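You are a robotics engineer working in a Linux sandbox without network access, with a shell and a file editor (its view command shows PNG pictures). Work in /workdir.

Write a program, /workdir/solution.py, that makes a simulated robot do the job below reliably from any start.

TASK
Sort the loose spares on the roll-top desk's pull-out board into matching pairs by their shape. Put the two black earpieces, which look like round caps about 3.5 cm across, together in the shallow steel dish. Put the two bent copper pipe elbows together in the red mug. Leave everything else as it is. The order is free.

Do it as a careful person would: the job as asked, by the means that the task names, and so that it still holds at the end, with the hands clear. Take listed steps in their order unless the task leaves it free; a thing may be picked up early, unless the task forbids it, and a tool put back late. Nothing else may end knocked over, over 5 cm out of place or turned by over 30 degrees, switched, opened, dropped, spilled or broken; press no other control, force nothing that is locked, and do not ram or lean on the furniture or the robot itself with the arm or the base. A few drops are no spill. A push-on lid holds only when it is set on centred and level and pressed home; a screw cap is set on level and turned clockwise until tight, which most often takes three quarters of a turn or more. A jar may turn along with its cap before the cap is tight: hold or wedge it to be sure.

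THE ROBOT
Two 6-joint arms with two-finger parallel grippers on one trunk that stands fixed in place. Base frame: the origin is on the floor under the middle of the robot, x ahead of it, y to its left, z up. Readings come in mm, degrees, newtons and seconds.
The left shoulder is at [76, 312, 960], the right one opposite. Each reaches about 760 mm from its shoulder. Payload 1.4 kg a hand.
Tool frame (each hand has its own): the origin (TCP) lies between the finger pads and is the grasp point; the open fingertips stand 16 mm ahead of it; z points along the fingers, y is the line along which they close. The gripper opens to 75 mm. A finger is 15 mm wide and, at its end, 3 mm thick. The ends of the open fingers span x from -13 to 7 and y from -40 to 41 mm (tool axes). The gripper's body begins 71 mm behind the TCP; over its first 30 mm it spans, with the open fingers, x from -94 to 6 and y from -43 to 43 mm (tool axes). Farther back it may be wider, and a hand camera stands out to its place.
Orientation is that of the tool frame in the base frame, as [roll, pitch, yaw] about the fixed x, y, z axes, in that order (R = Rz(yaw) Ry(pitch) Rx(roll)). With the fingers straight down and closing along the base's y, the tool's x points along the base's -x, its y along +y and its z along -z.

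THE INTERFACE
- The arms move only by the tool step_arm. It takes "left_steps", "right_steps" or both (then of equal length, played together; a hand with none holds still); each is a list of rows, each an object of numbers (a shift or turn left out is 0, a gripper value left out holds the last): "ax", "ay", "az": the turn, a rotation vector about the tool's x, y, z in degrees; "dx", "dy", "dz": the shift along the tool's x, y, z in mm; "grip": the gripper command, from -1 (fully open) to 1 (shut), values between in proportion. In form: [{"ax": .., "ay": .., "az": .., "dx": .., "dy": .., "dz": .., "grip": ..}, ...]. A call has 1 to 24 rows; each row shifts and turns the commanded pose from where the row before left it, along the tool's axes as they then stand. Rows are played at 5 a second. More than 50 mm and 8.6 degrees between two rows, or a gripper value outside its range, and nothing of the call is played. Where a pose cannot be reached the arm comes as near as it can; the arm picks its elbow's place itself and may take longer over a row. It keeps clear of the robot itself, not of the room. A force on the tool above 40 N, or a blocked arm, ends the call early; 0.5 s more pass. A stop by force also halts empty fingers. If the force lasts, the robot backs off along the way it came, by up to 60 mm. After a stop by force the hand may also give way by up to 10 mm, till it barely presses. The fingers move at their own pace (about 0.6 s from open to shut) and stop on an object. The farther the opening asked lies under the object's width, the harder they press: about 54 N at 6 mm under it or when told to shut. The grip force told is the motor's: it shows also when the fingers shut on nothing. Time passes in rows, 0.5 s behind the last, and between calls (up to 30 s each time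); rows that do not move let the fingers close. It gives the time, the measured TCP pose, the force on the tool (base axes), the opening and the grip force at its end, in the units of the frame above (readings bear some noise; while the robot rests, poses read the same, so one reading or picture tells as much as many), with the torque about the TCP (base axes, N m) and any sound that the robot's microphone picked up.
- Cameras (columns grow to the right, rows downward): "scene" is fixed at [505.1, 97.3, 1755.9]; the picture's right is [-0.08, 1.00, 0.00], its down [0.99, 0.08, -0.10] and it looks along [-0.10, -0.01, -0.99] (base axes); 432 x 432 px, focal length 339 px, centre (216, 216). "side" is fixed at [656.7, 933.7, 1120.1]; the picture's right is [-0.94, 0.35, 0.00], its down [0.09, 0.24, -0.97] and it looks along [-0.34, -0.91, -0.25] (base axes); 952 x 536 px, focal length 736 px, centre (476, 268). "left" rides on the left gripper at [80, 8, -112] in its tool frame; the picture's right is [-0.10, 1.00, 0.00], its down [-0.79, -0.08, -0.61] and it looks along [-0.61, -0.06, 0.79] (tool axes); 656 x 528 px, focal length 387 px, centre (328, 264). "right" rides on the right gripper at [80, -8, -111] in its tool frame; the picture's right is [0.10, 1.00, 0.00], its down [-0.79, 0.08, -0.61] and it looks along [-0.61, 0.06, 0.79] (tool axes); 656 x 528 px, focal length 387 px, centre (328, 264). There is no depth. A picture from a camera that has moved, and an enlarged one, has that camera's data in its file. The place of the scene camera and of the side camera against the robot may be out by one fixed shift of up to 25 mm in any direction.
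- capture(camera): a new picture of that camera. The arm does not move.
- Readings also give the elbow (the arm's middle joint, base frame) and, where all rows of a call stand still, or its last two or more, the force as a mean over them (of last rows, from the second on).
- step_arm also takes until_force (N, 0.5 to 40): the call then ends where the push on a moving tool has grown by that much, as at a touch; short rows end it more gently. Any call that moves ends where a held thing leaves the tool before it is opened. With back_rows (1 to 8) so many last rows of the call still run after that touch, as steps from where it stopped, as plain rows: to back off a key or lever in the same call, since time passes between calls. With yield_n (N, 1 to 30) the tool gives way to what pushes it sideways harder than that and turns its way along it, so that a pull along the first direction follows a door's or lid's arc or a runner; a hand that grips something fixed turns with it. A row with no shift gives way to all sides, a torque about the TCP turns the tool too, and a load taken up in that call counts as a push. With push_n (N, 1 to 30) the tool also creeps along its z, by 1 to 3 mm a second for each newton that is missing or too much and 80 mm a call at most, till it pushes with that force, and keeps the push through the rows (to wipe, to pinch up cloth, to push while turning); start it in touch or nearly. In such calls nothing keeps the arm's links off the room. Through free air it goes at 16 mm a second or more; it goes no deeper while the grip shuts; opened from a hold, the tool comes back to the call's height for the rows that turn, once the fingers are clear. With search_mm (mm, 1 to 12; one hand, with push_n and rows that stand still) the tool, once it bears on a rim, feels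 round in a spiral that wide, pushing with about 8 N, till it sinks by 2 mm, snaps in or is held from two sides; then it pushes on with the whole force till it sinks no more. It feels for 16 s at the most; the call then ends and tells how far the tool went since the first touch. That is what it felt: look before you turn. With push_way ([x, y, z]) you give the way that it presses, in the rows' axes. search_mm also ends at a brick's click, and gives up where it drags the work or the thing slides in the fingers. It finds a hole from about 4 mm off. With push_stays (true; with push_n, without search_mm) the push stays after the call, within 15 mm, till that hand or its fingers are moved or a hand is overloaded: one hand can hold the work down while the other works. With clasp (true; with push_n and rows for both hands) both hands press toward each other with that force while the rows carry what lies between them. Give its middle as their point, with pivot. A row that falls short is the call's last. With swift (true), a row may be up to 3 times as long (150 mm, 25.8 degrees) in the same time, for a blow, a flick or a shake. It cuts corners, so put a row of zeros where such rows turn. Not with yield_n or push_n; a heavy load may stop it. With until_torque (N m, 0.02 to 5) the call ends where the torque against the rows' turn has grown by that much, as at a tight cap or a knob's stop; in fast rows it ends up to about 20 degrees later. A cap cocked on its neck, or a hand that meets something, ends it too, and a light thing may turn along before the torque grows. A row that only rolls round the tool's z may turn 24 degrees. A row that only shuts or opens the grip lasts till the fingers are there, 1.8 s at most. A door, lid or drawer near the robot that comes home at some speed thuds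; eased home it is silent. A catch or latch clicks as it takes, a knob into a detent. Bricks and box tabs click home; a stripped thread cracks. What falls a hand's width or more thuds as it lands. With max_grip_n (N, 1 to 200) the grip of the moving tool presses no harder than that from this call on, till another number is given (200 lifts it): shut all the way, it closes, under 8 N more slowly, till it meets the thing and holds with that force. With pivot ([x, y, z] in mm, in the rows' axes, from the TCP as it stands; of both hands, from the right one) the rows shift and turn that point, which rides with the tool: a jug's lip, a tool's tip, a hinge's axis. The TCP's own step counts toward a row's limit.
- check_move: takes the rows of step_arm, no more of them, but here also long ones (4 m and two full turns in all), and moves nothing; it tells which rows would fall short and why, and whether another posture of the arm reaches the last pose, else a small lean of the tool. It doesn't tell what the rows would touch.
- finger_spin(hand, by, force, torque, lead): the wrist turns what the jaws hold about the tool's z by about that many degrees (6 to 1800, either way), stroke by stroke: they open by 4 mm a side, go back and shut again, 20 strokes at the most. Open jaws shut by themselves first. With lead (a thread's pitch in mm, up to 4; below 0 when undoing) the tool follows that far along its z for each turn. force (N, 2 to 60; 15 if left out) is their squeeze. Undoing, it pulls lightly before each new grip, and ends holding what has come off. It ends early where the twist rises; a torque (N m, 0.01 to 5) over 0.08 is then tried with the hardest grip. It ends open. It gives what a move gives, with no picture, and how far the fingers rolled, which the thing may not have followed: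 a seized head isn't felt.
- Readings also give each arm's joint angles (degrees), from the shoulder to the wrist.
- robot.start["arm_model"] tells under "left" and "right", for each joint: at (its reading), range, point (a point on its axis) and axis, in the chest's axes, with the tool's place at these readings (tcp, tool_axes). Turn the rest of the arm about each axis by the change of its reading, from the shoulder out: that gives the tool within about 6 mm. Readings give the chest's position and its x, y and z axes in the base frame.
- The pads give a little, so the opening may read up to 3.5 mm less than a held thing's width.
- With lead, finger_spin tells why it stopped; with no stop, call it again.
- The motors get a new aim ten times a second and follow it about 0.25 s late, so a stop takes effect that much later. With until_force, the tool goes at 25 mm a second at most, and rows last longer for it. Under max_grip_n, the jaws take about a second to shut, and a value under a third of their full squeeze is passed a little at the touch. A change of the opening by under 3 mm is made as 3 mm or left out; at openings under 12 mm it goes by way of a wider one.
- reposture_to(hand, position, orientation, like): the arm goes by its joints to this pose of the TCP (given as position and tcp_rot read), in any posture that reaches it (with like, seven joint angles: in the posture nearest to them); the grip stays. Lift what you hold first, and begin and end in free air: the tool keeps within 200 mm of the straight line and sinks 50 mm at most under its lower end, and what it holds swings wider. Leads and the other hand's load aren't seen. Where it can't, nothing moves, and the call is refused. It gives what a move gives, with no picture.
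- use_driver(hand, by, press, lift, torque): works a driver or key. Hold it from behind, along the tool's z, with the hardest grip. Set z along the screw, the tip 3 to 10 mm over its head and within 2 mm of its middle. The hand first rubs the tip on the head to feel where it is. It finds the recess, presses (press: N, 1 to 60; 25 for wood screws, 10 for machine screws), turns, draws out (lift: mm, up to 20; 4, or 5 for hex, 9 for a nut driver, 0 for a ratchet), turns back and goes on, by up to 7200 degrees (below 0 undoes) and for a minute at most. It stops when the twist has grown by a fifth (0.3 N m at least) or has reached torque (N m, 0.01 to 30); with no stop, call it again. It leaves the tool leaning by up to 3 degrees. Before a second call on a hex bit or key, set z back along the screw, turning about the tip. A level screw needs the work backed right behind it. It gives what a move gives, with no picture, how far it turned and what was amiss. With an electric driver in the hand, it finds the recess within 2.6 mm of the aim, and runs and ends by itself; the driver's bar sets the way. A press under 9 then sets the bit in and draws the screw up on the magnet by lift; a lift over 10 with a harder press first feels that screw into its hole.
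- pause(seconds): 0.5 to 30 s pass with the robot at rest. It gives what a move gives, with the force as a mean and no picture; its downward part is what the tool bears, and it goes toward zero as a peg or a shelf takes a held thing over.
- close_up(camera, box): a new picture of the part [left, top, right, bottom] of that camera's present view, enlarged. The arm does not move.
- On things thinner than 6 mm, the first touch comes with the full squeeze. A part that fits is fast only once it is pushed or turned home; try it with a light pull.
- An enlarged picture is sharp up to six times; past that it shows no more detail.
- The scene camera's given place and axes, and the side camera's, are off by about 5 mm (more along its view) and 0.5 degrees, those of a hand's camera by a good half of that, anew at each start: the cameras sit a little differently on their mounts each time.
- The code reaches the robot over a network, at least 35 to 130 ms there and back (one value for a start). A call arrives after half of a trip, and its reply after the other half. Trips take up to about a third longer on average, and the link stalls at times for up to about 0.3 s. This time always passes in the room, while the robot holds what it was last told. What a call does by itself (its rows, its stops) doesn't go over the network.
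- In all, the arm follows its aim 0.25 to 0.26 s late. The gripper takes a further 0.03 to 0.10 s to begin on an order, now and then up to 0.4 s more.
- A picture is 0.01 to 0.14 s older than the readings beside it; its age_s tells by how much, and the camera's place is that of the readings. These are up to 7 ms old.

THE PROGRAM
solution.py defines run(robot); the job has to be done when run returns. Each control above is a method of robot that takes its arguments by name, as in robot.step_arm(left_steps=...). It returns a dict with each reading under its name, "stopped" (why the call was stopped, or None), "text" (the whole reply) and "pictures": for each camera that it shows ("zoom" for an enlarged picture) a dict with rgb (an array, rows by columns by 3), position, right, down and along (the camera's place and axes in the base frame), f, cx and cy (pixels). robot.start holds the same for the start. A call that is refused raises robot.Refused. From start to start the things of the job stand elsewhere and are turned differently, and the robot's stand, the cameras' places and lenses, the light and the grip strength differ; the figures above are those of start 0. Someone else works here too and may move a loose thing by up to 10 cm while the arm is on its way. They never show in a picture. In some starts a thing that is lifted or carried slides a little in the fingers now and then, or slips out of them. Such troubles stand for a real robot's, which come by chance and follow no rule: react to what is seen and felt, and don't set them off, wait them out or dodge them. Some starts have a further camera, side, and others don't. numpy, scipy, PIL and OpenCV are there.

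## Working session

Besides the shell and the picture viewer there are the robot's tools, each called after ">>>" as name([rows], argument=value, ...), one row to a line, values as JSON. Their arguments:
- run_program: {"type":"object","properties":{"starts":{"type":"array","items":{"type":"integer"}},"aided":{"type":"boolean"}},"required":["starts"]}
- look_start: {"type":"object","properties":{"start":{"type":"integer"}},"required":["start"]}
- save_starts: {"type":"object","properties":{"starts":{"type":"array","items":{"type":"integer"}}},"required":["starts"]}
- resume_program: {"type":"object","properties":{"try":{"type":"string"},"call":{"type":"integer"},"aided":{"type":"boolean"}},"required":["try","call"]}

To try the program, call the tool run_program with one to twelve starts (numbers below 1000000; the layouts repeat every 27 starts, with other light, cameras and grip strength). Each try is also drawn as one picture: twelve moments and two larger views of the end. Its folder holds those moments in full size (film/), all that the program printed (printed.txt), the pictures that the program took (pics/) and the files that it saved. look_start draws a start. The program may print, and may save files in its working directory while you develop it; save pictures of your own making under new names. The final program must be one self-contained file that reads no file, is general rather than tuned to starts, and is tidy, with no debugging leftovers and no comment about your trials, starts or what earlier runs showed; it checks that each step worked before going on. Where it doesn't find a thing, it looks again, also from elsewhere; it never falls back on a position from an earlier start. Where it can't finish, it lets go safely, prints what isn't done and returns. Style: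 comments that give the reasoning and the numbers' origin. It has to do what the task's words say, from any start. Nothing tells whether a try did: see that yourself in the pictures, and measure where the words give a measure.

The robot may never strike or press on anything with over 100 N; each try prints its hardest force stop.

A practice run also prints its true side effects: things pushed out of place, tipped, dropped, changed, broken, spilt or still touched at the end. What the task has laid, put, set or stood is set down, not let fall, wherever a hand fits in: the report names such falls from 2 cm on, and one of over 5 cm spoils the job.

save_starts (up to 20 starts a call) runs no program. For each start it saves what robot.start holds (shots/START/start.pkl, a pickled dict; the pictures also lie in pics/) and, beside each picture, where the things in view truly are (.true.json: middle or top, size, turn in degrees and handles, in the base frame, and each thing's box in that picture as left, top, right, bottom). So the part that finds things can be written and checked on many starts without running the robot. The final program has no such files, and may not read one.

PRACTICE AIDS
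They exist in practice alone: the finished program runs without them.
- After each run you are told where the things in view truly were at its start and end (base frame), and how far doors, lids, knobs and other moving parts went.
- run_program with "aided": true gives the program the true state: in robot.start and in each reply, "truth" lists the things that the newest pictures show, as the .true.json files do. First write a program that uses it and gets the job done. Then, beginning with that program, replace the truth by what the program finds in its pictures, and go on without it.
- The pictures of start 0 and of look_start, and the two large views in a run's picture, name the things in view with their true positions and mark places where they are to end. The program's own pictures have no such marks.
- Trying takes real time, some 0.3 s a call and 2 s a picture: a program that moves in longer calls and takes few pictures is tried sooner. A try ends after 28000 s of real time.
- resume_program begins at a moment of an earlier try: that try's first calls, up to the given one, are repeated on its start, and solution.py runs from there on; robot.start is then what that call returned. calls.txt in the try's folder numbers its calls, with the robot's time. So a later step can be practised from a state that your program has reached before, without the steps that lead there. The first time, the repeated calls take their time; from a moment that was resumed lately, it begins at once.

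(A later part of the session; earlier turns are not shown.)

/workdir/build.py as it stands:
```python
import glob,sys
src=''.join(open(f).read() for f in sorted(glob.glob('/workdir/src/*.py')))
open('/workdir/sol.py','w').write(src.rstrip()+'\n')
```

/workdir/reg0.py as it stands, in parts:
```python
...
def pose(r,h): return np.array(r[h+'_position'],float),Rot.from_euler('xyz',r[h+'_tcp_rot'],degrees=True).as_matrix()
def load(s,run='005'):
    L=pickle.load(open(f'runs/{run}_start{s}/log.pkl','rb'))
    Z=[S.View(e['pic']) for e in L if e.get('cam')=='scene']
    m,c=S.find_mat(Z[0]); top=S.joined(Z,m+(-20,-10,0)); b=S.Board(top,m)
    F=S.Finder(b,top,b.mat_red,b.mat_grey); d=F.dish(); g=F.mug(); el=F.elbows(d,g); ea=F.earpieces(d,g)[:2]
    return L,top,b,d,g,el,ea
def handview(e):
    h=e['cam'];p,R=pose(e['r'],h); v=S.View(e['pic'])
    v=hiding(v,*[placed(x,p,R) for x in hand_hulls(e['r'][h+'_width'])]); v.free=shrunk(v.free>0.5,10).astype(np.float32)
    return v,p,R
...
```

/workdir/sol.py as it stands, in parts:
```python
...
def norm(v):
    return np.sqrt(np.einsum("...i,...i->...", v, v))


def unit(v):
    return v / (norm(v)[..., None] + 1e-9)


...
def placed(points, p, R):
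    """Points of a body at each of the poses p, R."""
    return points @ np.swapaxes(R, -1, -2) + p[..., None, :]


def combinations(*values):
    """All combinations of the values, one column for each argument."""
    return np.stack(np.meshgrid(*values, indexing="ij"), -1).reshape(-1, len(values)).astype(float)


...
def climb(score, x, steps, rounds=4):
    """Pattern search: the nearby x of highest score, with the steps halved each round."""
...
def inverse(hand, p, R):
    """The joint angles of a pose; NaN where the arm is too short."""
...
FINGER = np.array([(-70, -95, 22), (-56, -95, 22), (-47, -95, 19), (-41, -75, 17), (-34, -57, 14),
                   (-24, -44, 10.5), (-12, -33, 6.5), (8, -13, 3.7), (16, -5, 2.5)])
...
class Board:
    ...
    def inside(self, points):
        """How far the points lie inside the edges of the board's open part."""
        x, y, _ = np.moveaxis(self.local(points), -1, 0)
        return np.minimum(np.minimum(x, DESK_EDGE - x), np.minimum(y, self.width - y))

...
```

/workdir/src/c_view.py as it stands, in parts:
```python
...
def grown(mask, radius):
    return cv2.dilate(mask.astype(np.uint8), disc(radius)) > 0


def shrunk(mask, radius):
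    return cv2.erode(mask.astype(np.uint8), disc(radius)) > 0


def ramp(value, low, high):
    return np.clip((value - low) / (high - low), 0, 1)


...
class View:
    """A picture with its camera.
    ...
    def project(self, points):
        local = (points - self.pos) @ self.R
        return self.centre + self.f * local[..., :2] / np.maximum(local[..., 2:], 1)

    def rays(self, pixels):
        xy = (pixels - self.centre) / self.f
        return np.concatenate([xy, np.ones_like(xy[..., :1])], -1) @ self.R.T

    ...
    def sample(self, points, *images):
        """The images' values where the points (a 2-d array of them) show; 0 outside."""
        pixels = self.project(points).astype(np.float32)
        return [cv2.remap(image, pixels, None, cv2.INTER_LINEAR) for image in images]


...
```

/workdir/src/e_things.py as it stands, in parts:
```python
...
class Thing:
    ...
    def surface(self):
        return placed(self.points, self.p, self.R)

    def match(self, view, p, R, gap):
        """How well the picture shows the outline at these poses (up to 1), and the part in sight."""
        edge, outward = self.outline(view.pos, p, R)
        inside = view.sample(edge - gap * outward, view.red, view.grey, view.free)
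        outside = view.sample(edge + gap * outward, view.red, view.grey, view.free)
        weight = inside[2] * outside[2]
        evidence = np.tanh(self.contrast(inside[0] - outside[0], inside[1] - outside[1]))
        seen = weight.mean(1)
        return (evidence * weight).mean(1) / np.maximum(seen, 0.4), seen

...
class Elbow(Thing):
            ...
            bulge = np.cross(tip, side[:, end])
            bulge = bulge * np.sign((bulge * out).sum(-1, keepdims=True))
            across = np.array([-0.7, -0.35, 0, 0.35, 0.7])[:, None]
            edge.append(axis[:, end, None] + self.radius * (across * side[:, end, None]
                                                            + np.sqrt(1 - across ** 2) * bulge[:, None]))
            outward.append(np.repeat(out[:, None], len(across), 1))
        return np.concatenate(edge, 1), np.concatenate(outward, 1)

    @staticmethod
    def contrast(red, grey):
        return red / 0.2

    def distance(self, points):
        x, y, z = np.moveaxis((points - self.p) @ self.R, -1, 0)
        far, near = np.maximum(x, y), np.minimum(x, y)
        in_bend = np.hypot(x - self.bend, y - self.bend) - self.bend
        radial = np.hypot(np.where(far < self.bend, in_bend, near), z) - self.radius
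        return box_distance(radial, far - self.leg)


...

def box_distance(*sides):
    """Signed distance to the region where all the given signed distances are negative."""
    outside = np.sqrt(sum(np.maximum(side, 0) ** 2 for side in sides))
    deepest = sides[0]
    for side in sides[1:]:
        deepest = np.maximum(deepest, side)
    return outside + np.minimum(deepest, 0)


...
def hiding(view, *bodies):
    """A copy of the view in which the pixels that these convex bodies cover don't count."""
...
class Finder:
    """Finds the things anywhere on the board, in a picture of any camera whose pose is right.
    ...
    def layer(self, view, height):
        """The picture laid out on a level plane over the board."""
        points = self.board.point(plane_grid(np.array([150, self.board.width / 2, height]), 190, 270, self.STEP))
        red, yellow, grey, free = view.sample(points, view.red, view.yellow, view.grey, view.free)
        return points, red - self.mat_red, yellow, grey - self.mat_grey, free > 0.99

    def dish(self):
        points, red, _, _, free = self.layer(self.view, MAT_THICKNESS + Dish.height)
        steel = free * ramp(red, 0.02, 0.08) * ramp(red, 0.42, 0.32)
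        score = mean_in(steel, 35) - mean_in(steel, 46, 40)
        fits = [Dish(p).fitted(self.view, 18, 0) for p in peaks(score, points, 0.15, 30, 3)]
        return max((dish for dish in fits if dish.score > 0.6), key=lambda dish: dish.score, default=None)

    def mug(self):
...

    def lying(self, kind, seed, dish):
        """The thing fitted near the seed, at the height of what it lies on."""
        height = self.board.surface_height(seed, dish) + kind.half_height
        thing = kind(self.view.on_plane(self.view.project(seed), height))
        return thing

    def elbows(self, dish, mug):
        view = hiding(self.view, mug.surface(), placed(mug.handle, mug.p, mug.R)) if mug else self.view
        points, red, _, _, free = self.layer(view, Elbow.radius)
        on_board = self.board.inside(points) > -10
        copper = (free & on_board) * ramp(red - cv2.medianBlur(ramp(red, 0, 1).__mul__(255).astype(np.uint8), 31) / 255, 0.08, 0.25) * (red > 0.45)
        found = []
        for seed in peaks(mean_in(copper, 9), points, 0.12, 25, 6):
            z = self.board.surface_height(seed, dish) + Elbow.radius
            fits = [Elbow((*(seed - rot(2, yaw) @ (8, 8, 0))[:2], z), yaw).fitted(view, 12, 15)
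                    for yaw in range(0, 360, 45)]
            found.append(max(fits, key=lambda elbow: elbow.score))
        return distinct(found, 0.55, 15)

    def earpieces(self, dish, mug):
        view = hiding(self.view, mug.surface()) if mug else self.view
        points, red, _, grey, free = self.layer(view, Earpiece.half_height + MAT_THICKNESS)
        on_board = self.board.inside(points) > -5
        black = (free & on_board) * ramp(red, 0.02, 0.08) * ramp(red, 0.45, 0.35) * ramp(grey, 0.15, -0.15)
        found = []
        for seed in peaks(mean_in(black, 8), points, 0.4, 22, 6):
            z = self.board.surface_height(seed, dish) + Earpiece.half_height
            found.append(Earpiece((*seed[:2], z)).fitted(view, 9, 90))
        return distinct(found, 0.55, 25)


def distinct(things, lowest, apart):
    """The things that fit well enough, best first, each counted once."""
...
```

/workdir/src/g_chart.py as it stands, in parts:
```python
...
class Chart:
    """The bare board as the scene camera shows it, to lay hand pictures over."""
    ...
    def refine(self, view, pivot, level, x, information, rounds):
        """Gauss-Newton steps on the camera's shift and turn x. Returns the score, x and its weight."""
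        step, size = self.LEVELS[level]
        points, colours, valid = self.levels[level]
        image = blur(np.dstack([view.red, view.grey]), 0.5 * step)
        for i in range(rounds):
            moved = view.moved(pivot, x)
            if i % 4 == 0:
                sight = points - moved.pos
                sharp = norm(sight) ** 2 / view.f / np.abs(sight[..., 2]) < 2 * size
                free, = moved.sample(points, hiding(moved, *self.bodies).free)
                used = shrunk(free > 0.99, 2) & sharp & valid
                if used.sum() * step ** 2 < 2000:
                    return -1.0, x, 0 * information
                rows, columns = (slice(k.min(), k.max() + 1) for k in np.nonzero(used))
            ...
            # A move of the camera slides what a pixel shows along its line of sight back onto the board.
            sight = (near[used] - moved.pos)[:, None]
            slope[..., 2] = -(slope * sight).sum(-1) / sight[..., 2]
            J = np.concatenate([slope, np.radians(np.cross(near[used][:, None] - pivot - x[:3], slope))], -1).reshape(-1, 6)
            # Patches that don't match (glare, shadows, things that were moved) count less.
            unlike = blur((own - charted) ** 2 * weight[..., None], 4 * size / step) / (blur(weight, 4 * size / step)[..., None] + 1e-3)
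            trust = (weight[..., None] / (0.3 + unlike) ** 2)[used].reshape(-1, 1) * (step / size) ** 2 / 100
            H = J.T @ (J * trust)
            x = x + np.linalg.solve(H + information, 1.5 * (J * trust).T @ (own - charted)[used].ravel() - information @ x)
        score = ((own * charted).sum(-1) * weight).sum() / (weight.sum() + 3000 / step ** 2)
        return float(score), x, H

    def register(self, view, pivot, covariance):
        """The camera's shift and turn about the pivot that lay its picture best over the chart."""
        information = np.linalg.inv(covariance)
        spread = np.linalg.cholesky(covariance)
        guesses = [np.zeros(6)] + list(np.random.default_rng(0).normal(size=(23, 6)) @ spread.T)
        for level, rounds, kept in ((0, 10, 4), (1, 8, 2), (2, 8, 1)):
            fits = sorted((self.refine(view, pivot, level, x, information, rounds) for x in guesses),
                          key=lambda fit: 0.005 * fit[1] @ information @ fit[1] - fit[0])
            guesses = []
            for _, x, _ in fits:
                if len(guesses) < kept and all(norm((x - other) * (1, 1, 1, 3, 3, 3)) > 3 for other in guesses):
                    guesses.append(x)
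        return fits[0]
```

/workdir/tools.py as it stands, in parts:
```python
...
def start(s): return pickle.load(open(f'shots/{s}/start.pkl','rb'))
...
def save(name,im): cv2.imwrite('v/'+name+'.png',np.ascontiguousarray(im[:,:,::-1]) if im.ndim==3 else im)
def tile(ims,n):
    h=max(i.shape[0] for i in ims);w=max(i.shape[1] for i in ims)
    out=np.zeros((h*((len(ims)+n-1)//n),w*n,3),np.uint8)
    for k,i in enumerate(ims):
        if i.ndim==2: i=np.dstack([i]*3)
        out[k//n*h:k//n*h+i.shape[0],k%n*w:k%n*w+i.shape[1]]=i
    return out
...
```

View /workdir/v/a.png

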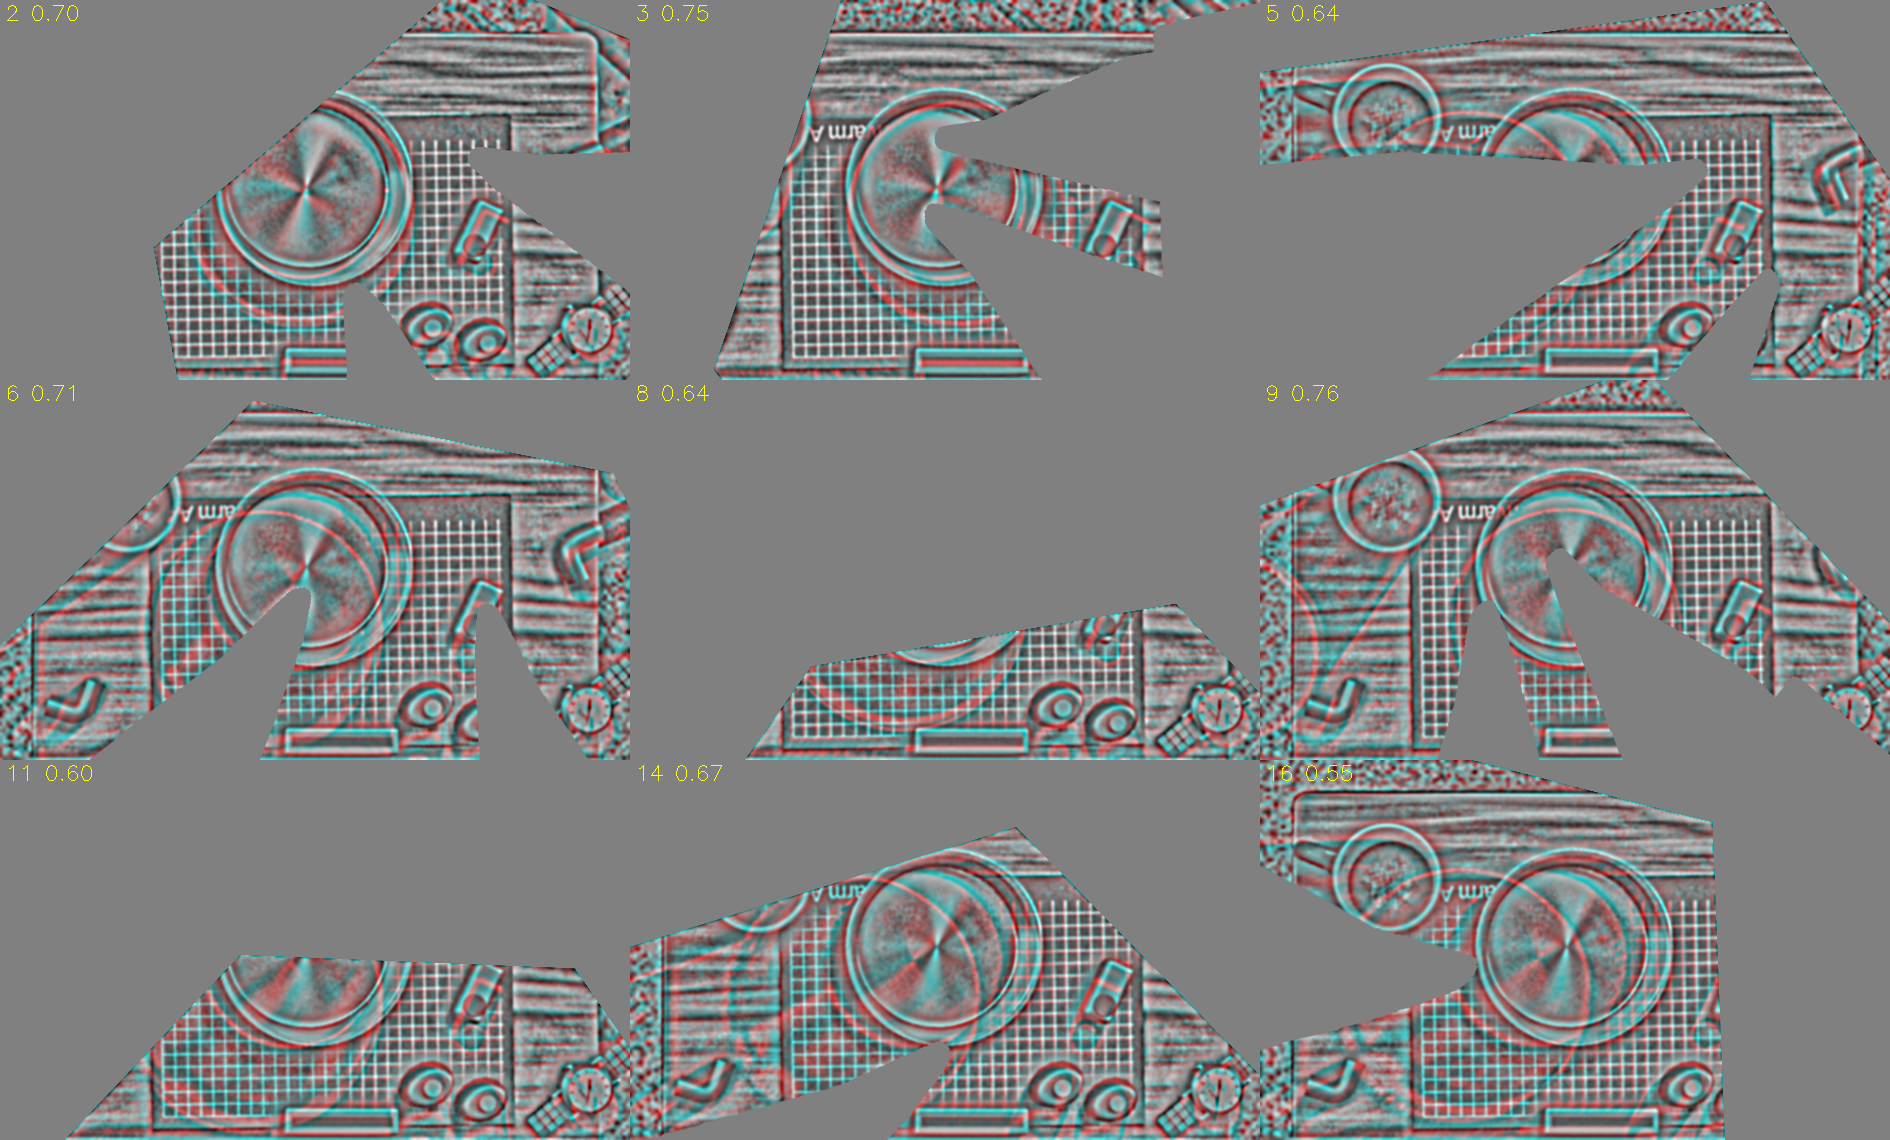

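```bash
cd /workdir && python3 - <<'E'
s=open('src/e_things.py').read()
a=s.index('    def lying(self'); b=s.index('    def elbows(self')
s=s[:a]+s[b:]
s=s.replace('''        copper = (free & on_board) * ramp(red - cv2.medianBlur(ramp(red, 0, 1).__mul__(255).astype(np.uint8), 31) / 255, 0.08, 0.25) * (red > 0.45)
''','''        around = cv2.medianBlur((255 * ramp(red, 0, 1)).astype(np.uint8), 31) / 255
        copper = (free & on_board & (red > 0.45)) * ramp(red - around, 0.08, 0.25)
''')
s=s.replace('''        return distinct(found, 0.55, 25)
''','''        # The dark inside of the dish's wall can pass for one.
        return distinct([thing for thing in found if not dish or dish.distance(thing.p) > 6], 0.65, 25)

    def clutter(self, known):
        """Whatever else lies there: patches over a centimetre wide that are neither mat nor wood."""
        view = hiding(self.view, *[body for thing in known for body in thing.bodies()])
        points, red, _, grey, free = self.layer(view, Clutter.height / 2)
        wood = self.board.wood_red - self.board.mat_red
        other = (red > 0.07) & (red < wood - 0.13) & shrunk(free, 1) & (self.board.inside(points) > 1)
        count, labels, stats, _ = cv2.connectedComponentsWithStats(grown(shrunk(other, 2), 2).astype(np.uint8))
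        return [Clutter(points[labels == i]) for i in range(1, count) if stats[i, cv2.CC_STAT_AREA] > 50]
''')
s=s.replace('''    def match(self, view, p, R, gap):''','''    def bodies(self):
        """Convex parts that cover it."""
        return [self.surface()]

    def match(self, view, p, R, gap):''')
s=s.replace('''    @staticmethod
    def contrast(red, grey):
        return -red / 0.3 + grey / 0.8
''','''    def bodies(self):
        return [self.surface(), placed(self.handle, self.p, self.R)]

    @staticmethod
    def contrast(red, grey):
        return -red / 0.3 + grey / 0.8
''')
s=s.replace('''def box_distance(*sides):''','''class Clutter(Thing):
    """A thing that has to stay: the box around its patch, as high as the highest of the tools."""

    height = 18.0

    def __init__(self, patch):
        centre, size, yaw = cv2.minAreaRect(patch[:, :2].astype(np.float32))
        super().__init__((*centre, patch[0, 2]), yaw)
        self.half = np.array([*size, self.height]) / 2 + 1
        self.points = combinations(*[(-1, 1)] * 3) * self.half

    def distance(self, points):
        return box_distance(*np.moveaxis(np.abs((points - self.p) @ self.R) - self.half, -1, 0))


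def box_distance(*sides):''')
s=s.replace("hiding(self.view, mug.surface(), placed(mug.handle, mug.p, mug.R))","hiding(self.view, *mug.bodies())")
open('src/e_things.py','w').write(s)
s=open('src/g_chart.py').read()
s=s.replace('''        for i in range(rounds):
            moved''','''        change = np.zeros(6)
        for i in range(rounds):
            moved''')
s=s.replace('''            x = x + np.linalg.solve(H + information, 1.5 * (J * trust).T @ (own - charted)[used].ravel() - information @ x)
''','''            # Grain makes the slopes seem steeper and the steps too short; momentum makes up for it.
            pull = np.linalg.solve(H + information, (J * trust).T @ (own - charted)[used].ravel() - information @ x)
            change = 1.3 * pull + 0.7 * change * (pull @ H @ change > 0)
            x = x + change
            if i > 2 and norm(change * (1, 1, 1, 4, 4, 4)) < 0.08 * step:
                break
''')
s=s.replace("((0, 10, 4), (1, 8, 2), (2, 8, 1))","((0, 16, 4), (1, 24, 2), (2, 24, 1))")
open('src/g_chart.py','w').write(s)
E
cat > reg1.py <<'E'
from reg0 import *
import sys
s=int(sys.argv[1])
L,top,b,d,g,el,ea=load(s)
cl=Finder(b,top,b.mat_red,b.mat_grey).clutter([d,g]+el+ea)
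im=np.clip(top.rgb,0,255).astype(np.uint8).copy()
for c in cl: cv2.polylines(im,[cv2.convexHull(top.project(c.surface()).round().astype(np.int32))],True,(0,255,255))
save(f'c{s}',im[50:650,30:970:1][::2,::2])
ch=Chart(b,top,[x for t in [d,g]+el+ea+cl for x in t.bodies()])
E=[e for e in L if e.get('cam') in('left','right')]
out=[];t0=time.time()
for i,e in enumerate(E):
    v,p,R=handview(e)
    sc,x,H=ch.register(v,p,np.diag([12,12,12,3,3,3.])**2)
    out.append((sc,x,H))
print(s,np.array([o[0]*100 for o in out]).astype(int),(time.time()-t0)/len(E))
pickle.dump(out,open(f'/tmp/reg{s}.pkl','wb'))
E
export OMP_NUM_THREADS=1; python3 build.py && (python3 reg1.py 7 & python3 reg1.py 2; wait; python3 reg1.py 11); python3 em.py; python3 -c "
from tools import *
save('a',tile([cv2.imread(f'v/c{s}.png')[:,:,::-1] for s in(2,7,11)],3))"
```

```text
7 [70 74 74 63 58 75 42 74 70 71 50 64 69 72 43 50 72 66 63 70 30 65 70 48 47 50 46 66 70 75 57 70 71 70] 1.2933063717449413
2 [  69   67   72   75   77   65   71   74   71   76   67   68   61   14   71   75   56   71   66   74   73   68   72   78   75   76   58   54   38   67 -100   43   52   68] 1.5345624264548807
11 [62 61 59 61 58 65 70 70 65 62 69 65 66 70 67 52 71 76 69 76 66 68  1 63 67 79 71 63 60 61 72 56 71 63] 1.9038363625021542
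2 l 15 [] LOO mad [0.69 1.92 1.21 0.1  0.18 0.12] 
2 l 15 ['sag'] LOO mad [0.82 1.86 1.26 0.14 0.15 0.12] 
2 l 15 ['sag', 'lash'] LOO mad [0.47 1.35 1.02 0.11 0.17 0.11] 
2 l 15 ['sag', 'gain'] LOO mad [0.63 1.5  0.89 0.14 0.16 0.14] 
2 l 15 ['sag', 'lash', 'gain'] LOO mad [0.78 1.01 1.11 0.12 0.14 0.16] [ 0.2  -0.42  0.22 -0.2  -0.03 -0.06  0.04 -0.03  0.03 -0.46  0.35 -0.02 -0.33 -0.26 -0.03]
     shift [-10.35   3.31   6.22   0.16  -0.31   0.02] joints [ 0.09 -0.03 -0.93 -2.23 -0.42  3.72] mount [-0.19  2.96 -3.21 -0.17 -0.17 -0.21]
2 r 15 [] LOO mad [0.51 1.47 0.97 0.15 0.23 0.15] 
2 r 15 ['sag'] LOO mad [0.48 1.64 1.03 0.09 0.1  0.17] 
2 r 15 ['sag', 'lash'] LOO mad [0.44 0.84 1.2  0.13 0.08 0.09] 
2 r 15 ['sag', 'gain'] LOO mad [0.46 1.19 0.7  0.08 0.14 0.22] 
2 r 15 ['sag', 'lash', 'gain'] LOO mad [0.4  0.69 1.02 0.11 0.12 0.07] [ 0.    0.16  0.36 -0.16 -0.04 -0.   -0.03 -0.06 -0.09 -0.24  0.29 -0.13 -0.17 -0.19  0.08]
     shift [16.51 -0.29  6.52 -0.24 -0.5  -0.1 ] joints [ 0.12 -0.2  -0.03  2.6   1.22  0.67] mount [-0.89 -2.   -1.24 -0.11 -0.16  0.07]
7 l 16 [] LOO mad [0.44 1.97 0.81 0.18 0.14 0.22] 
7 l 16 ['sag'] LOO mad [0.42 1.96 0.76 0.17 0.14 0.22] 
7 l 16 ['sag', 'lash'] LOO mad [0.28 0.8  0.44 0.09 0.14 0.04] 
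7 l 16 ['sag', 'gain'] LOO mad [0.38 1.92 0.54 0.11 0.11 0.19] 
7 l 16 ['sag', 'lash', 'gain'] LOO mad [0.23 0.95 0.39 0.11 0.14 0.05] [ 0.07  0.3  -0.04 -0.16 -0.06 -0.02 -0.04 -0.16 -0.03 -0.24  0.12 -0.1  -0.2  -0.1  -0.01]
     shift [ 9.52 -1.28 14.86  0.1  -0.15 -0.18] joints [ 0.45 -0.1   0.21  0.86  1.7   0.17] mount [ 0.18 -1.19 -1.83  0.37 -0.2   0.02]
7 r 15 [] LOO mad [0.83 1.15 0.64 0.17 0.11 0.22] 
7 r 15 ['sag'] LOO mad [0.75 1.19 0.61 0.14 0.04 0.21] 
7 r 15 ['sag', 'lash'] LOO mad [0.19 0.93 0.32 0.09 0.08 0.14] 
7 r 15 ['sag', 'gain'] LOO mad [0.63 0.89 0.48 0.06 0.05 0.14] 
7 r 15 ['sag', 'lash', 'gain'] LOO mad [0.21 0.85 0.36 0.07 0.08 0.17] [ 0.17  0.01  0.3  -0.15 -0.05 -0.03 -0.01 -0.01 -0.05 -0.03  0.01 -0.08 -0.11 -0.39 -0.04]
     shift [ 2.45  3.68 12.86 -0.03 -0.05 -0.02] joints [ 0.24 -0.03 -0.32  0.7   1.71  1.74] mount [ 2.68  0.53 -1.55  0.01  0.07  0.06]
11 l 16 [] LOO mad [0.73 1.25 1.18 0.13 0.19 0.23] 
11 l 16 ['sag'] LOO mad [0.63 1.27 1.08 0.14 0.2  0.23] 
11 l 16 ['sag', 'lash'] LOO mad [0.41 0.67 1.21 0.09 0.2  0.11] 
11 l 16 ['sag', 'gain'] LOO mad [0.62 1.49 1.18 0.14 0.24 0.23] 
11 l 16 ['sag', 'lash', 'gain'] LOO mad [0.45 0.58 1.33 0.11 0.25 0.08] [ 0.21 -0.52  0.21 -0.2   0.01  0.03  0.01 -0.13 -0.02 -0.28  0.11 -0.02 -0.24  0.06  0.  ]
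     shift [-12.92  12.07   8.52   0.22  -0.35   0.07] joints [-0.5   0.16 -0.06 -0.86 -1.07  4.06] mount [-3.47 -0.31  2.14 -0.14 -0.01 -0.16]
11 r 15 [] LOO mad [0.91 1.8  1.   0.16 0.18 0.19] 
11 r 15 ['sag'] LOO mad [0.97 1.82 0.96 0.13 0.14 0.2 ] 
11 r 15 ['sag', 'lash'] LOO mad [0.65 1.17 0.85 0.17 0.18 0.08] 
11 r 15 ['sag', 'gain'] LOO mad [0.71 1.4  1.22 0.08 0.21 0.14] 
11 r 15 ['sag', 'lash', 'gain'] LOO mad [0.82 0.84 0.38 0.2  0.21 0.1 ] [-0.07  0.47  0.48 -0.24 -0.04  0.05  0.02 -0.12 -0.04 -0.32 -0.35 -0.56 -0.08 -0.09  0.02]
     shift [ 8.98  6.32  7.41 -0.38 -0.03  0.04] joints [ 0.35  0.23 -0.25  3.52  0.8   2.1 ] mount [ 0.9  -0.95 -3.97 -0.01  0.05  0.1 ]
```

View /workdir/v/a.png

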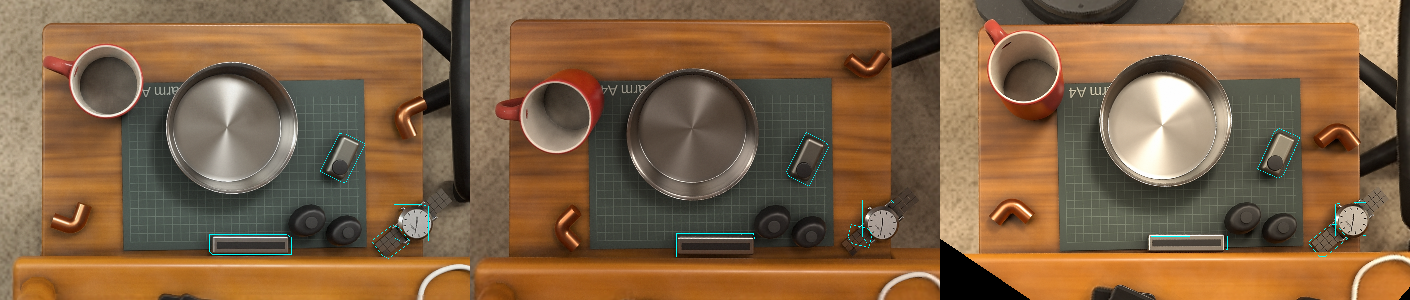

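```bash
cd /workdir && cat > t3.py <<'E'
from reg0 import *
# mean picture of the hands over all saved starts, on a common virtual camera
ims=[]
for h in('left','right'):
    acc=[];
    for s in range(40):
        st=start(s); p,R=pose(st,h); v=View(st['pictures'][h])
        if s==0: ref=copy.copy(v); ref.pos=(v.pos-p)@R; ref.R=R.T@v.R; ref.f=387*3; ref.centre=np.array([480,40.])
        if s<6: print(h,(v.pos-p)@R,v.f,st[h+'_width'],v.rgb.shape)
        U=np.dstack(np.meshgrid(np.arange(960.),np.arange(520.)))
        P=ref.pos+ref.rays(U)*150
        acc.append(v.sample(P@R.T+p,v.rgb)[0])
    for im in(np.mean(acc,0),acc[3]):
        im=(255*(im/255.)**0.6).astype(np.uint8).copy()
        for sd in(1,-1):
            for pts in([(7,sd*(37.45+t),z) for z,b,t in FINGER],[(b,sd*37.45,z) for z,b,t in FINGER],[(7,sd*37.45,z) for z,b,t in FINGER]):
                for u in ref.project(np.array(pts)): cv2.circle(im,tuple(int(round(x)) for x in u),2,(0,255,255),-1)
        ims.append(im)
save('a',tile(ims,2))
E
python3 t3.py
```

```text
left [  79.9    7.3 -111.6] 387.0 74.9 (528, 656, 3)
left [  80.4    7.4 -111.2] 387.0 75.0 (528, 656, 3)
left [  80.     8.8 -111.8] 387.0 75.0 (528, 656, 3)
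left [  80.4    8.  -111.6] 387.0 75.0 (528, 656, 3)
left [  80.4    8.5 -111.6] 387.0 75.0 (528, 656, 3)
left [  79.2    7.7 -111.8] 387.0 75.0 (528, 656, 3)
right [  80.2   -8.2 -111.1] 387.0 74.9 (528, 656, 3)
right [  80.2   -7.9 -111.6] 387.0 75.0 (528, 656, 3)
right [  79.9   -7.6 -111.7] 387.0 75.0 (528, 656, 3)
right [  80.2   -8.  -111.3] 387.0 75.0 (528, 656, 3)
right [  80.3   -7.7 -111.5] 387.0 75.0 (528, 656, 3)
right [  79.6   -7.8 -111.5] 387.0 75.0 (528, 656, 3)
```

View /workdir/v/a.png

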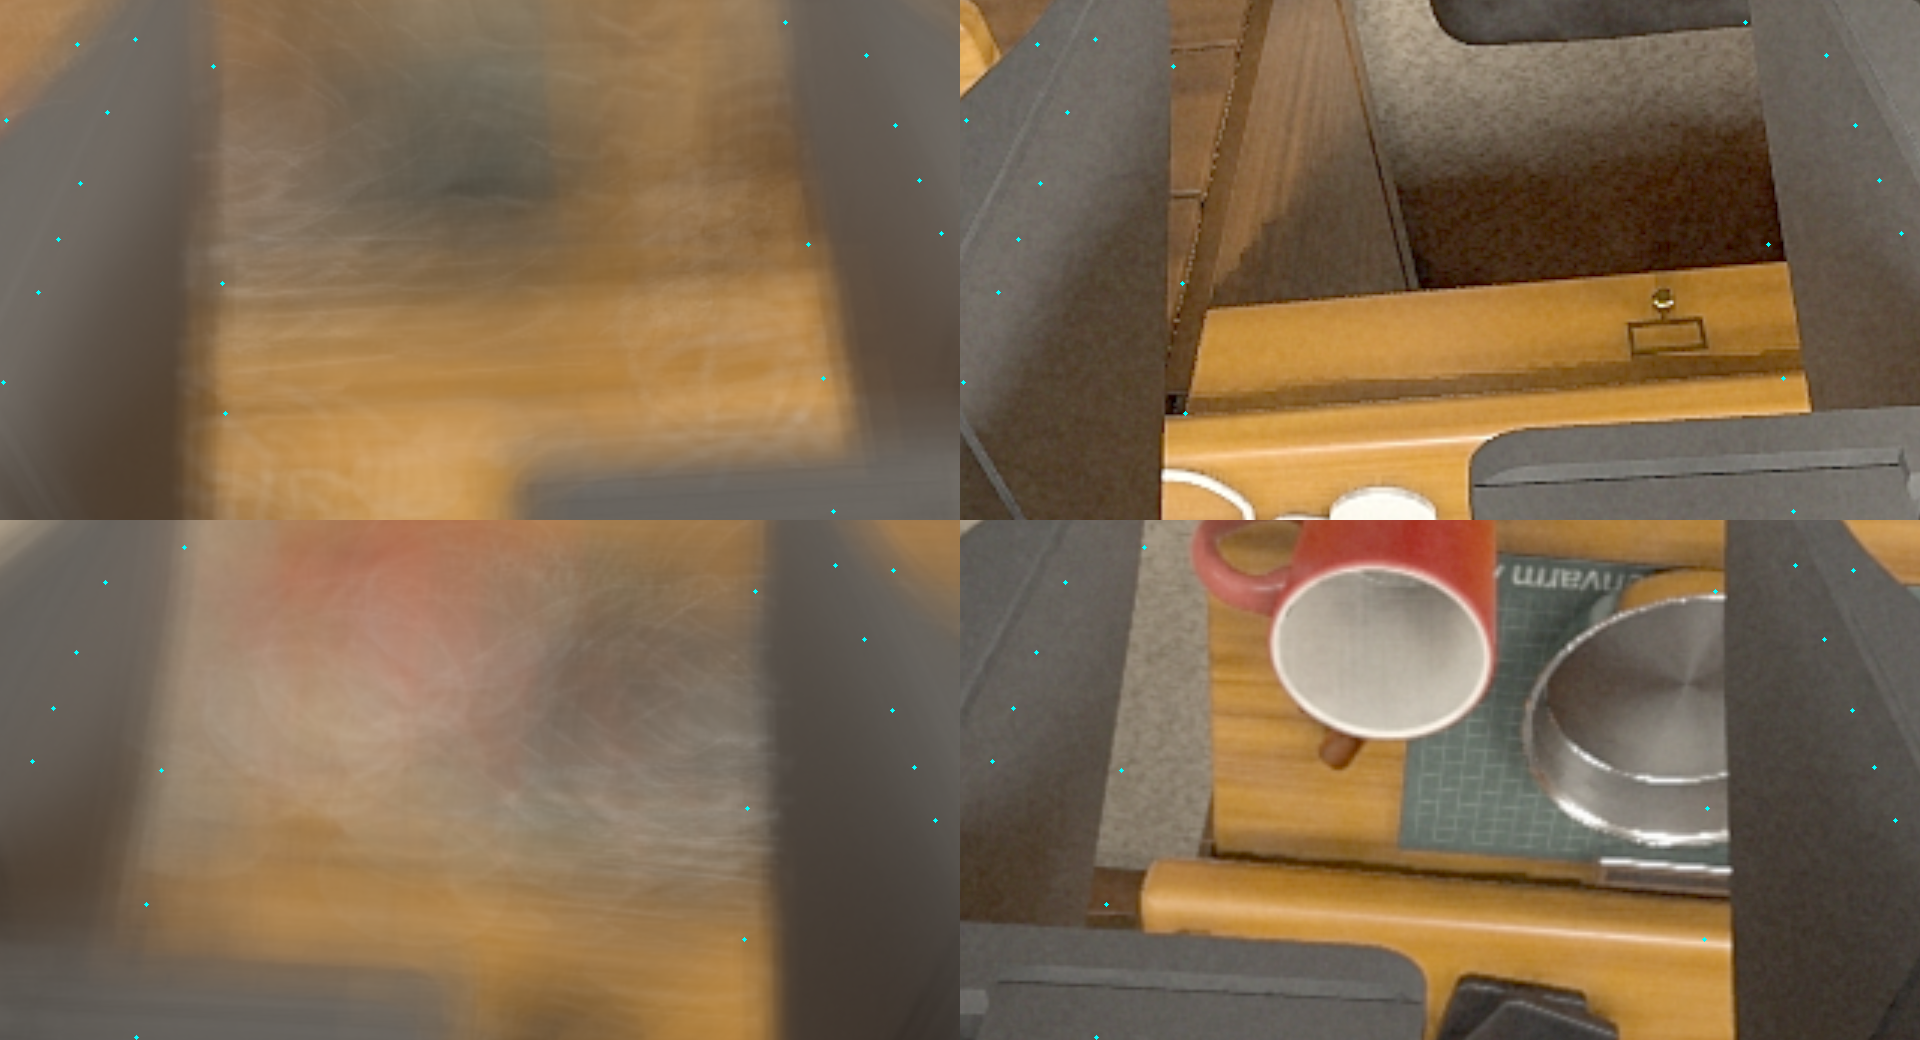

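```bash
cd /workdir && sed -i 's/np.array(\[480,40.\])/np.array([480,260.])/' t3.py && python3 t3.py >/dev/null
```

```text
(no output)
```

View /workdir/v/a.png

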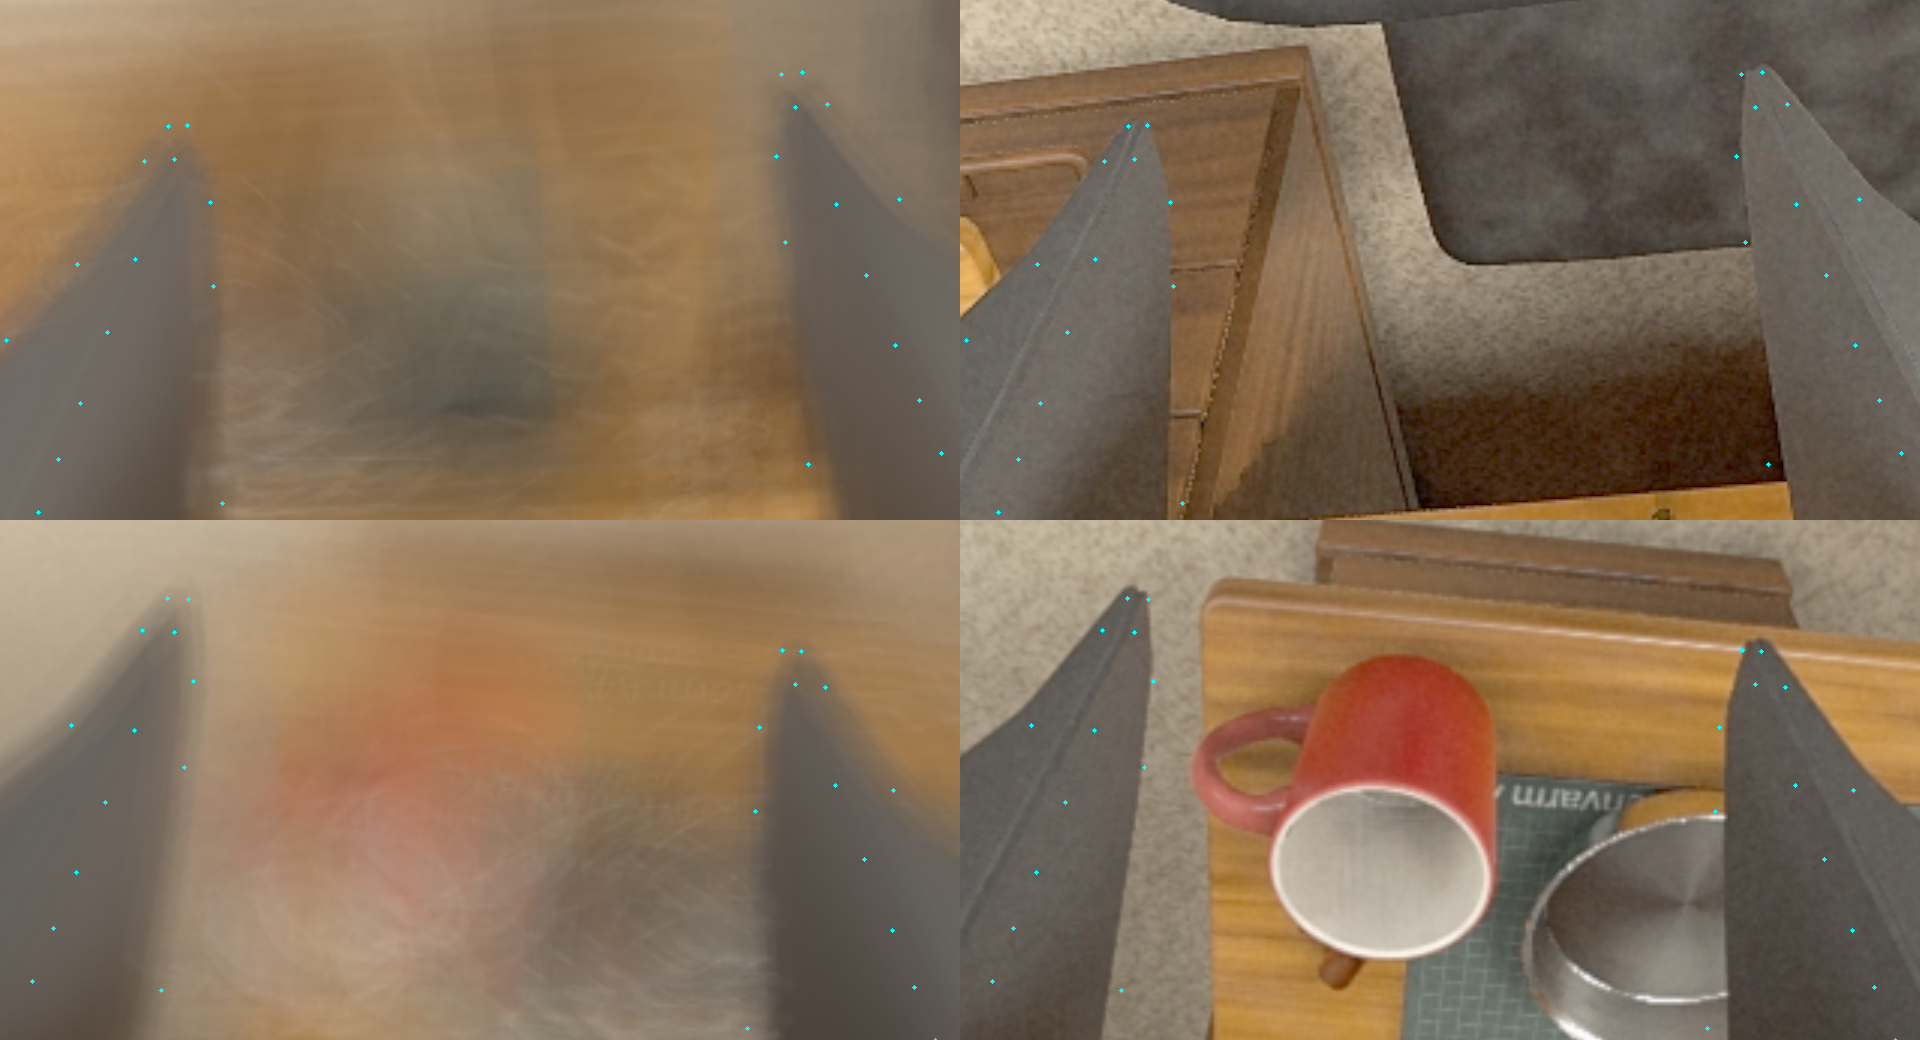

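```bash
cd /workdir && cat > t4.py <<'E'
from reg0 import *
# rows: x,y,z, outward x,y,z
O=[(7,t,z,0.3,1,0.3) for z,t in((-24,10.5),(-18,8.5),(-12,6.5),(-6,5.5),(0,4.7),(6,4),(11,3))]+[(6.3,1.2,15,0.75,0,0.65)]+[(x,0.5,z,0,-1,0) for x,z in((2,16),(-4,15),(-9,11),(-15,6),(-23,-2),(-33,-12))]
O=np.array(O,float);O[:,3:]=unit(O[:,3:])
class Fingers(Thing):
    def outline(s,eye,p,R):
        one=O[:,:3]+(0,s.w/2,0); e=np.concatenate([one,one*(1,-1,1)]); o=np.concatenate([O[:,3:],O[:,3:]*(1,-1,1)])
        return placed(e,p,R),placed(o,0*p,R)
    @staticmethod
    def contrast(red,grey): return np.abs(red)/0.2+np.abs(grey)/0.5
data=[]
for s in range(40):
    st=start(s)
    for h in('left','right'): data.append((View(st['pictures'][h]),*pose(st,h),st[h+'_width']))
def fit(group):
    def score(x,gap):
        t=0
        for v,p,R,w in group:
            f=Fingers(p);f.w=w; t=t+f.match(v,p+x@R.T,R[None],gap)[0]
        return t/len(group)
    c=combinations(*[np.arange(-8,8.1,1.6)]*3); x=c[np.argmax(score(c,1.5)-0.001*norm(c)**2)]
    return climb(lambda x:score(x,0.7),x,(0.8,0.8,0.8),3)
for it in range(4):
    X=[fit([d]) for d in data]; sc=np.array([x[1] for x in X]); X=np.array([x[0] for x in X]); good=sc>np.percentile(sc,35)
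    print('mean',X[good].mean(0),'sd',X[good].std(0),np.percentile(sc,[0,10,35,50,90]).round(2).tolist())
    ts=np.arange(-2,2.01,0.1); E=0
    for (v,p,R,w),x,g in zip(data,X,good):
        if not g: continue
        f=Fingers(p);f.w=w; e,o=f.outline(None,(p+R@x)[None],R[None]); P=e+ts[:,None,None]*o
        a=v.sample(P-0.6*o,v.red,v.grey);b=v.sample(P+0.6*o,v.red,v.grey); E=E+np.tanh(f.contrast(a[0]-b[0],a[1]-b[1]))
    E=E[:,:len(O)]+E[:,len(O):]; d=ts[np.argmax(E,0)]; print(d)
    O[:,:3]+=d[:,None]*O[:,3:]; O[:,[0,2]]+=X[good].mean(0)[[0,2]]
print(np.round(O[:,:3],1).tolist())
for s in(2,7,11):
    L=pickle.load(open(f'runs/005_start{s}/log.pkl','rb'))
    for h in('left','right'):
        G=[(View(e['pic']),*pose(e['r'],h),e['r'][h+'_width']) for e in L if e.get('cam')==h]
        X=np.array([fit([g])[0] for g in G]); print(s,h,fit(G),np.median(X,0),X.std(0))
E
python3 t4.py
```

```text
mean [-0.2 -0.2  0.3] sd [2.4 1.8 2.7] [0.7, 0.73, 0.8, 0.83, 0.88]
[ 0.6  0.2  0.1  0.  -0.2 -0.5 -0.4 -0.4  0.2  0.4  0.4  0.1 -0.3 -1.1]
mean [ 0.  -0.1  0.2] sd [2.4 1.8 2.6] [0.75, 0.82, 0.87, 0.91, 0.94]
[ 0.   0.1  0.   0.   0.   0.  -0.1 -0.1  0.   0.   0.   0.   0.   0. ]
mean [-0.  -0.1  0. ] sd [2.4 1.8 2.6] [0.75, 0.82, 0.87, 0.91, 0.94]
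[0. 0. 0. 0. 0. 0. 0. 0. 0. 0. 0. 0. 0. 0.]
mean [-0.  -0.1  0.1] sd [2.4 1.8 2.6] [0.75, 0.82, 0.87, 0.91, 0.94]
[0.  0.  0.  0.  0.  0.  0.1 0.  0.  0.  0.  0.  0.  0. ]
[[6.9, 11.1, -23.2], [6.9, 8.8, -17.3], [6.8, 6.6, -11.4], [6.8, 5.5, -5.4], [6.7, 4.5, 0.5], [6.6, 3.5, 6.5], [6.7, 2.6, 11.5], [5.7, 1.2, 15.3], [1.8, 0.3, 16.6], [-4.2, 0.1, 15.6], [-9.2, 0.1, 11.6], [-15.2, 0.4, 6.6], [-23.2, 0.8, -1.4], [-33.2, 1.6, -11.4]]
2 left (array([-0. , -2.6,  0.8]), 0.7829365730285645) [ 0.2 -2.6  0.6] [0.8 0.3 0.7]
2 right (array([ 0.8,  1.8, -0.4]), 0.9126293063163757) [ 0.6  1.8 -0.2] [0.4 0.3 0.6]
7 left (array([0.8, 1.8, 1.2]), 0.8280908465385437) [0.6 2.  1.6] [0.5 0.5 1. ]
7 right (array([-2. , -0.2,  1.4]), 0.8981590270996094) [-2.  -0.2  1.2] [0.6 0.2 1. ]
11 left (array([ 3.8, -0.4, -6.6]), 0.849484920501709) [ 3.8 -0.4 -6.4] [0.4 0.3 0.6]
11 right (array([-0.8,  1.6,  4. ]), 0.8983068466186523) [-0.8  1.6  3.4] [0.6 0.2 0.8]
```

```bash
cd /workdir && cat > lag.py <<'E'
from reg0 import *
np.set_printoptions(precision=2)
for f in('005_start2','005_start7','005_start11','006_start1'):
    try: L=pickle.load(open(f'runs/{f}/log.pkl','rb'))
    except Exception as e: print(e); continue
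    for h in('left','right'):
        M=[e for e in L if e['kind']=='move' and e['hand']==h]
        Q=np.array([inverse(h,*pose(e['r'],h)) for e in M]);C=np.array([inverse(h,e['cp'],e['cR']) for e in M])
        JA=np.array([np.array(e['r'][h+'_joint angles'])[[0,1,3,4,5,6]] for e in M])
        d=np.diff(JA,axis=0);lag=(C-JA)[1:]
        print(f,h,len(M),'q(pose)-q(read) sd',np.nanstd(Q-JA,0))
        for sg in(1,-1):
            m=d*sg>1
            print('    ',sg,np.array([np.nanmedian(lag[m[:,j],j]) for j in range(6)]),np.array([1.48*np.nanmedian(np.abs(lag[m[:,j],j]-np.nanmedian(lag[m[:,j],j]))) for j in range(6)]))
print(M[3]['r']['text']); print(M[3]['r']['right_joint angles'],M[3]['r']['right_position'],M[3]['r']['right_tcp_rot'])
E
python3 lag.py
```

```text
005_start2 left 35 q(pose)-q(read) sd [0.03 0.04 0.08 0.06 0.04 0.04]
     1 [0.19 0.78 0.09 0.66 0.23 0.32] [0.11 0.36 0.29 0.43 0.09 0.03]
     -1 [-0.03 -0.92 -1.01 -0.18 -0.22 -0.06] [0.2  0.07 1.2  0.31 0.11 0.23]
005_start2 right 35 q(pose)-q(read) sd [0.03 0.05 0.1  0.07 0.06 0.04]
     1 [0.1  0.6  0.28 0.25 0.25 0.25] [0.14 0.25 0.17 0.42 0.18 0.14]
     -1 [-0.22 -0.9  -0.13 -0.54 -0.32 -0.3 ] [0.05 0.15 0.19 0.16 0.09 0.19]
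005_start7 left 35 q(pose)-q(read) sd [0.03 0.04 0.07 0.06 0.05 0.04]
     1 [0.23 0.72 0.37 0.05 0.21 0.35] [0.12 0.23 0.26 0.28 0.08 0.25]
     -1 [-0.13 -0.76 -0.45 -0.48 -0.26 -0.37] [0.09 0.26 0.34 0.28 0.14 0.13]
005_start7 right 35 q(pose)-q(read) sd [0.04 0.05 0.09 0.08 0.05 0.04]
     1 [0.22 0.78 0.32 0.21 0.33 0.21] [0.14 0.21 0.44 0.15 0.15 0.16]
     -1 [-0.21 -0.84 -0.54 -0.3  -0.4  -0.49] [0.1  0.19 0.04 0.26 0.07 0.07]
005_start11 left 35 q(pose)-q(read) sd [0.03 0.05 0.08 0.07 0.05 0.05]
     1 [0.28 0.69 0.33 0.59 0.35 0.38] [0.07 0.23 0.29 0.46 0.07 0.15]
     -1 [-0.11 -0.71 -0.82 -0.21 -0.37 -0.28] [0.1  0.26 0.17 0.25 0.04 0.12]
005_start11 right 35 q(pose)-q(read) sd [0.03 0.04 0.06 0.06 0.04 0.04]
     1 [0.35 0.7  0.58 0.39 0.27 0.31] [0.14 0.23 0.21 0.4  0.1  0.05]
     -1 [-0.11 -0.86 -0.35 -0.32 -0.33 -0.14] [0.06 0.17 0.86 0.34 0.27 0.07]
[Errno 2] No such file or directory: 'runs/006_start1/log.pkl'
t: 71.8
left_position: [232.0, 330.5, 1017.2]
left_tcp_rot: [179.8, 0.2, -179.8]
left_force: [3.2, -1.0, 0.7]
left_torque: [0.01, -0.03, 0.06]
left_width: 75.2
left_finger_force: 0.0
left_joint angles: [-8.0, -11.3, 0.0, 106.3, 84.9, 90.2, -7.7]
left_elbow: [27.9, 296.0, 1218.9]
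right_position: [411.8, -88.4, 876.1]
right_tcp_rot: [-179.1, -0.1, 122.7]
right_force: [-1.3, -1.3, -1.9]
right_torque: [-0.01, -0.09, 0.07]
right_width: 75.2
right_finger_force: 0.1
right_joint angles: [24.9, 35.3, 0.0, 82.0, 63.6, 90.0, 82.2]
right_elbow: [217.0, -227.1, 1175.1]
right joints allow a turn about the tool's z of: [30.0, -210.0]
chest position: [0.1, -0.1, 959.9]
chest axes: [[1.0, 0.0, 0.0], [0.0, 1.0, 0.0], [0.0, 0.0, 1.0]]
[24.9, 35.3, 0.0, 82.0, 63.6, 90.0, 82.2] [411.8, -88.4, 876.1] [-179.1, -0.1, 122.7]
```

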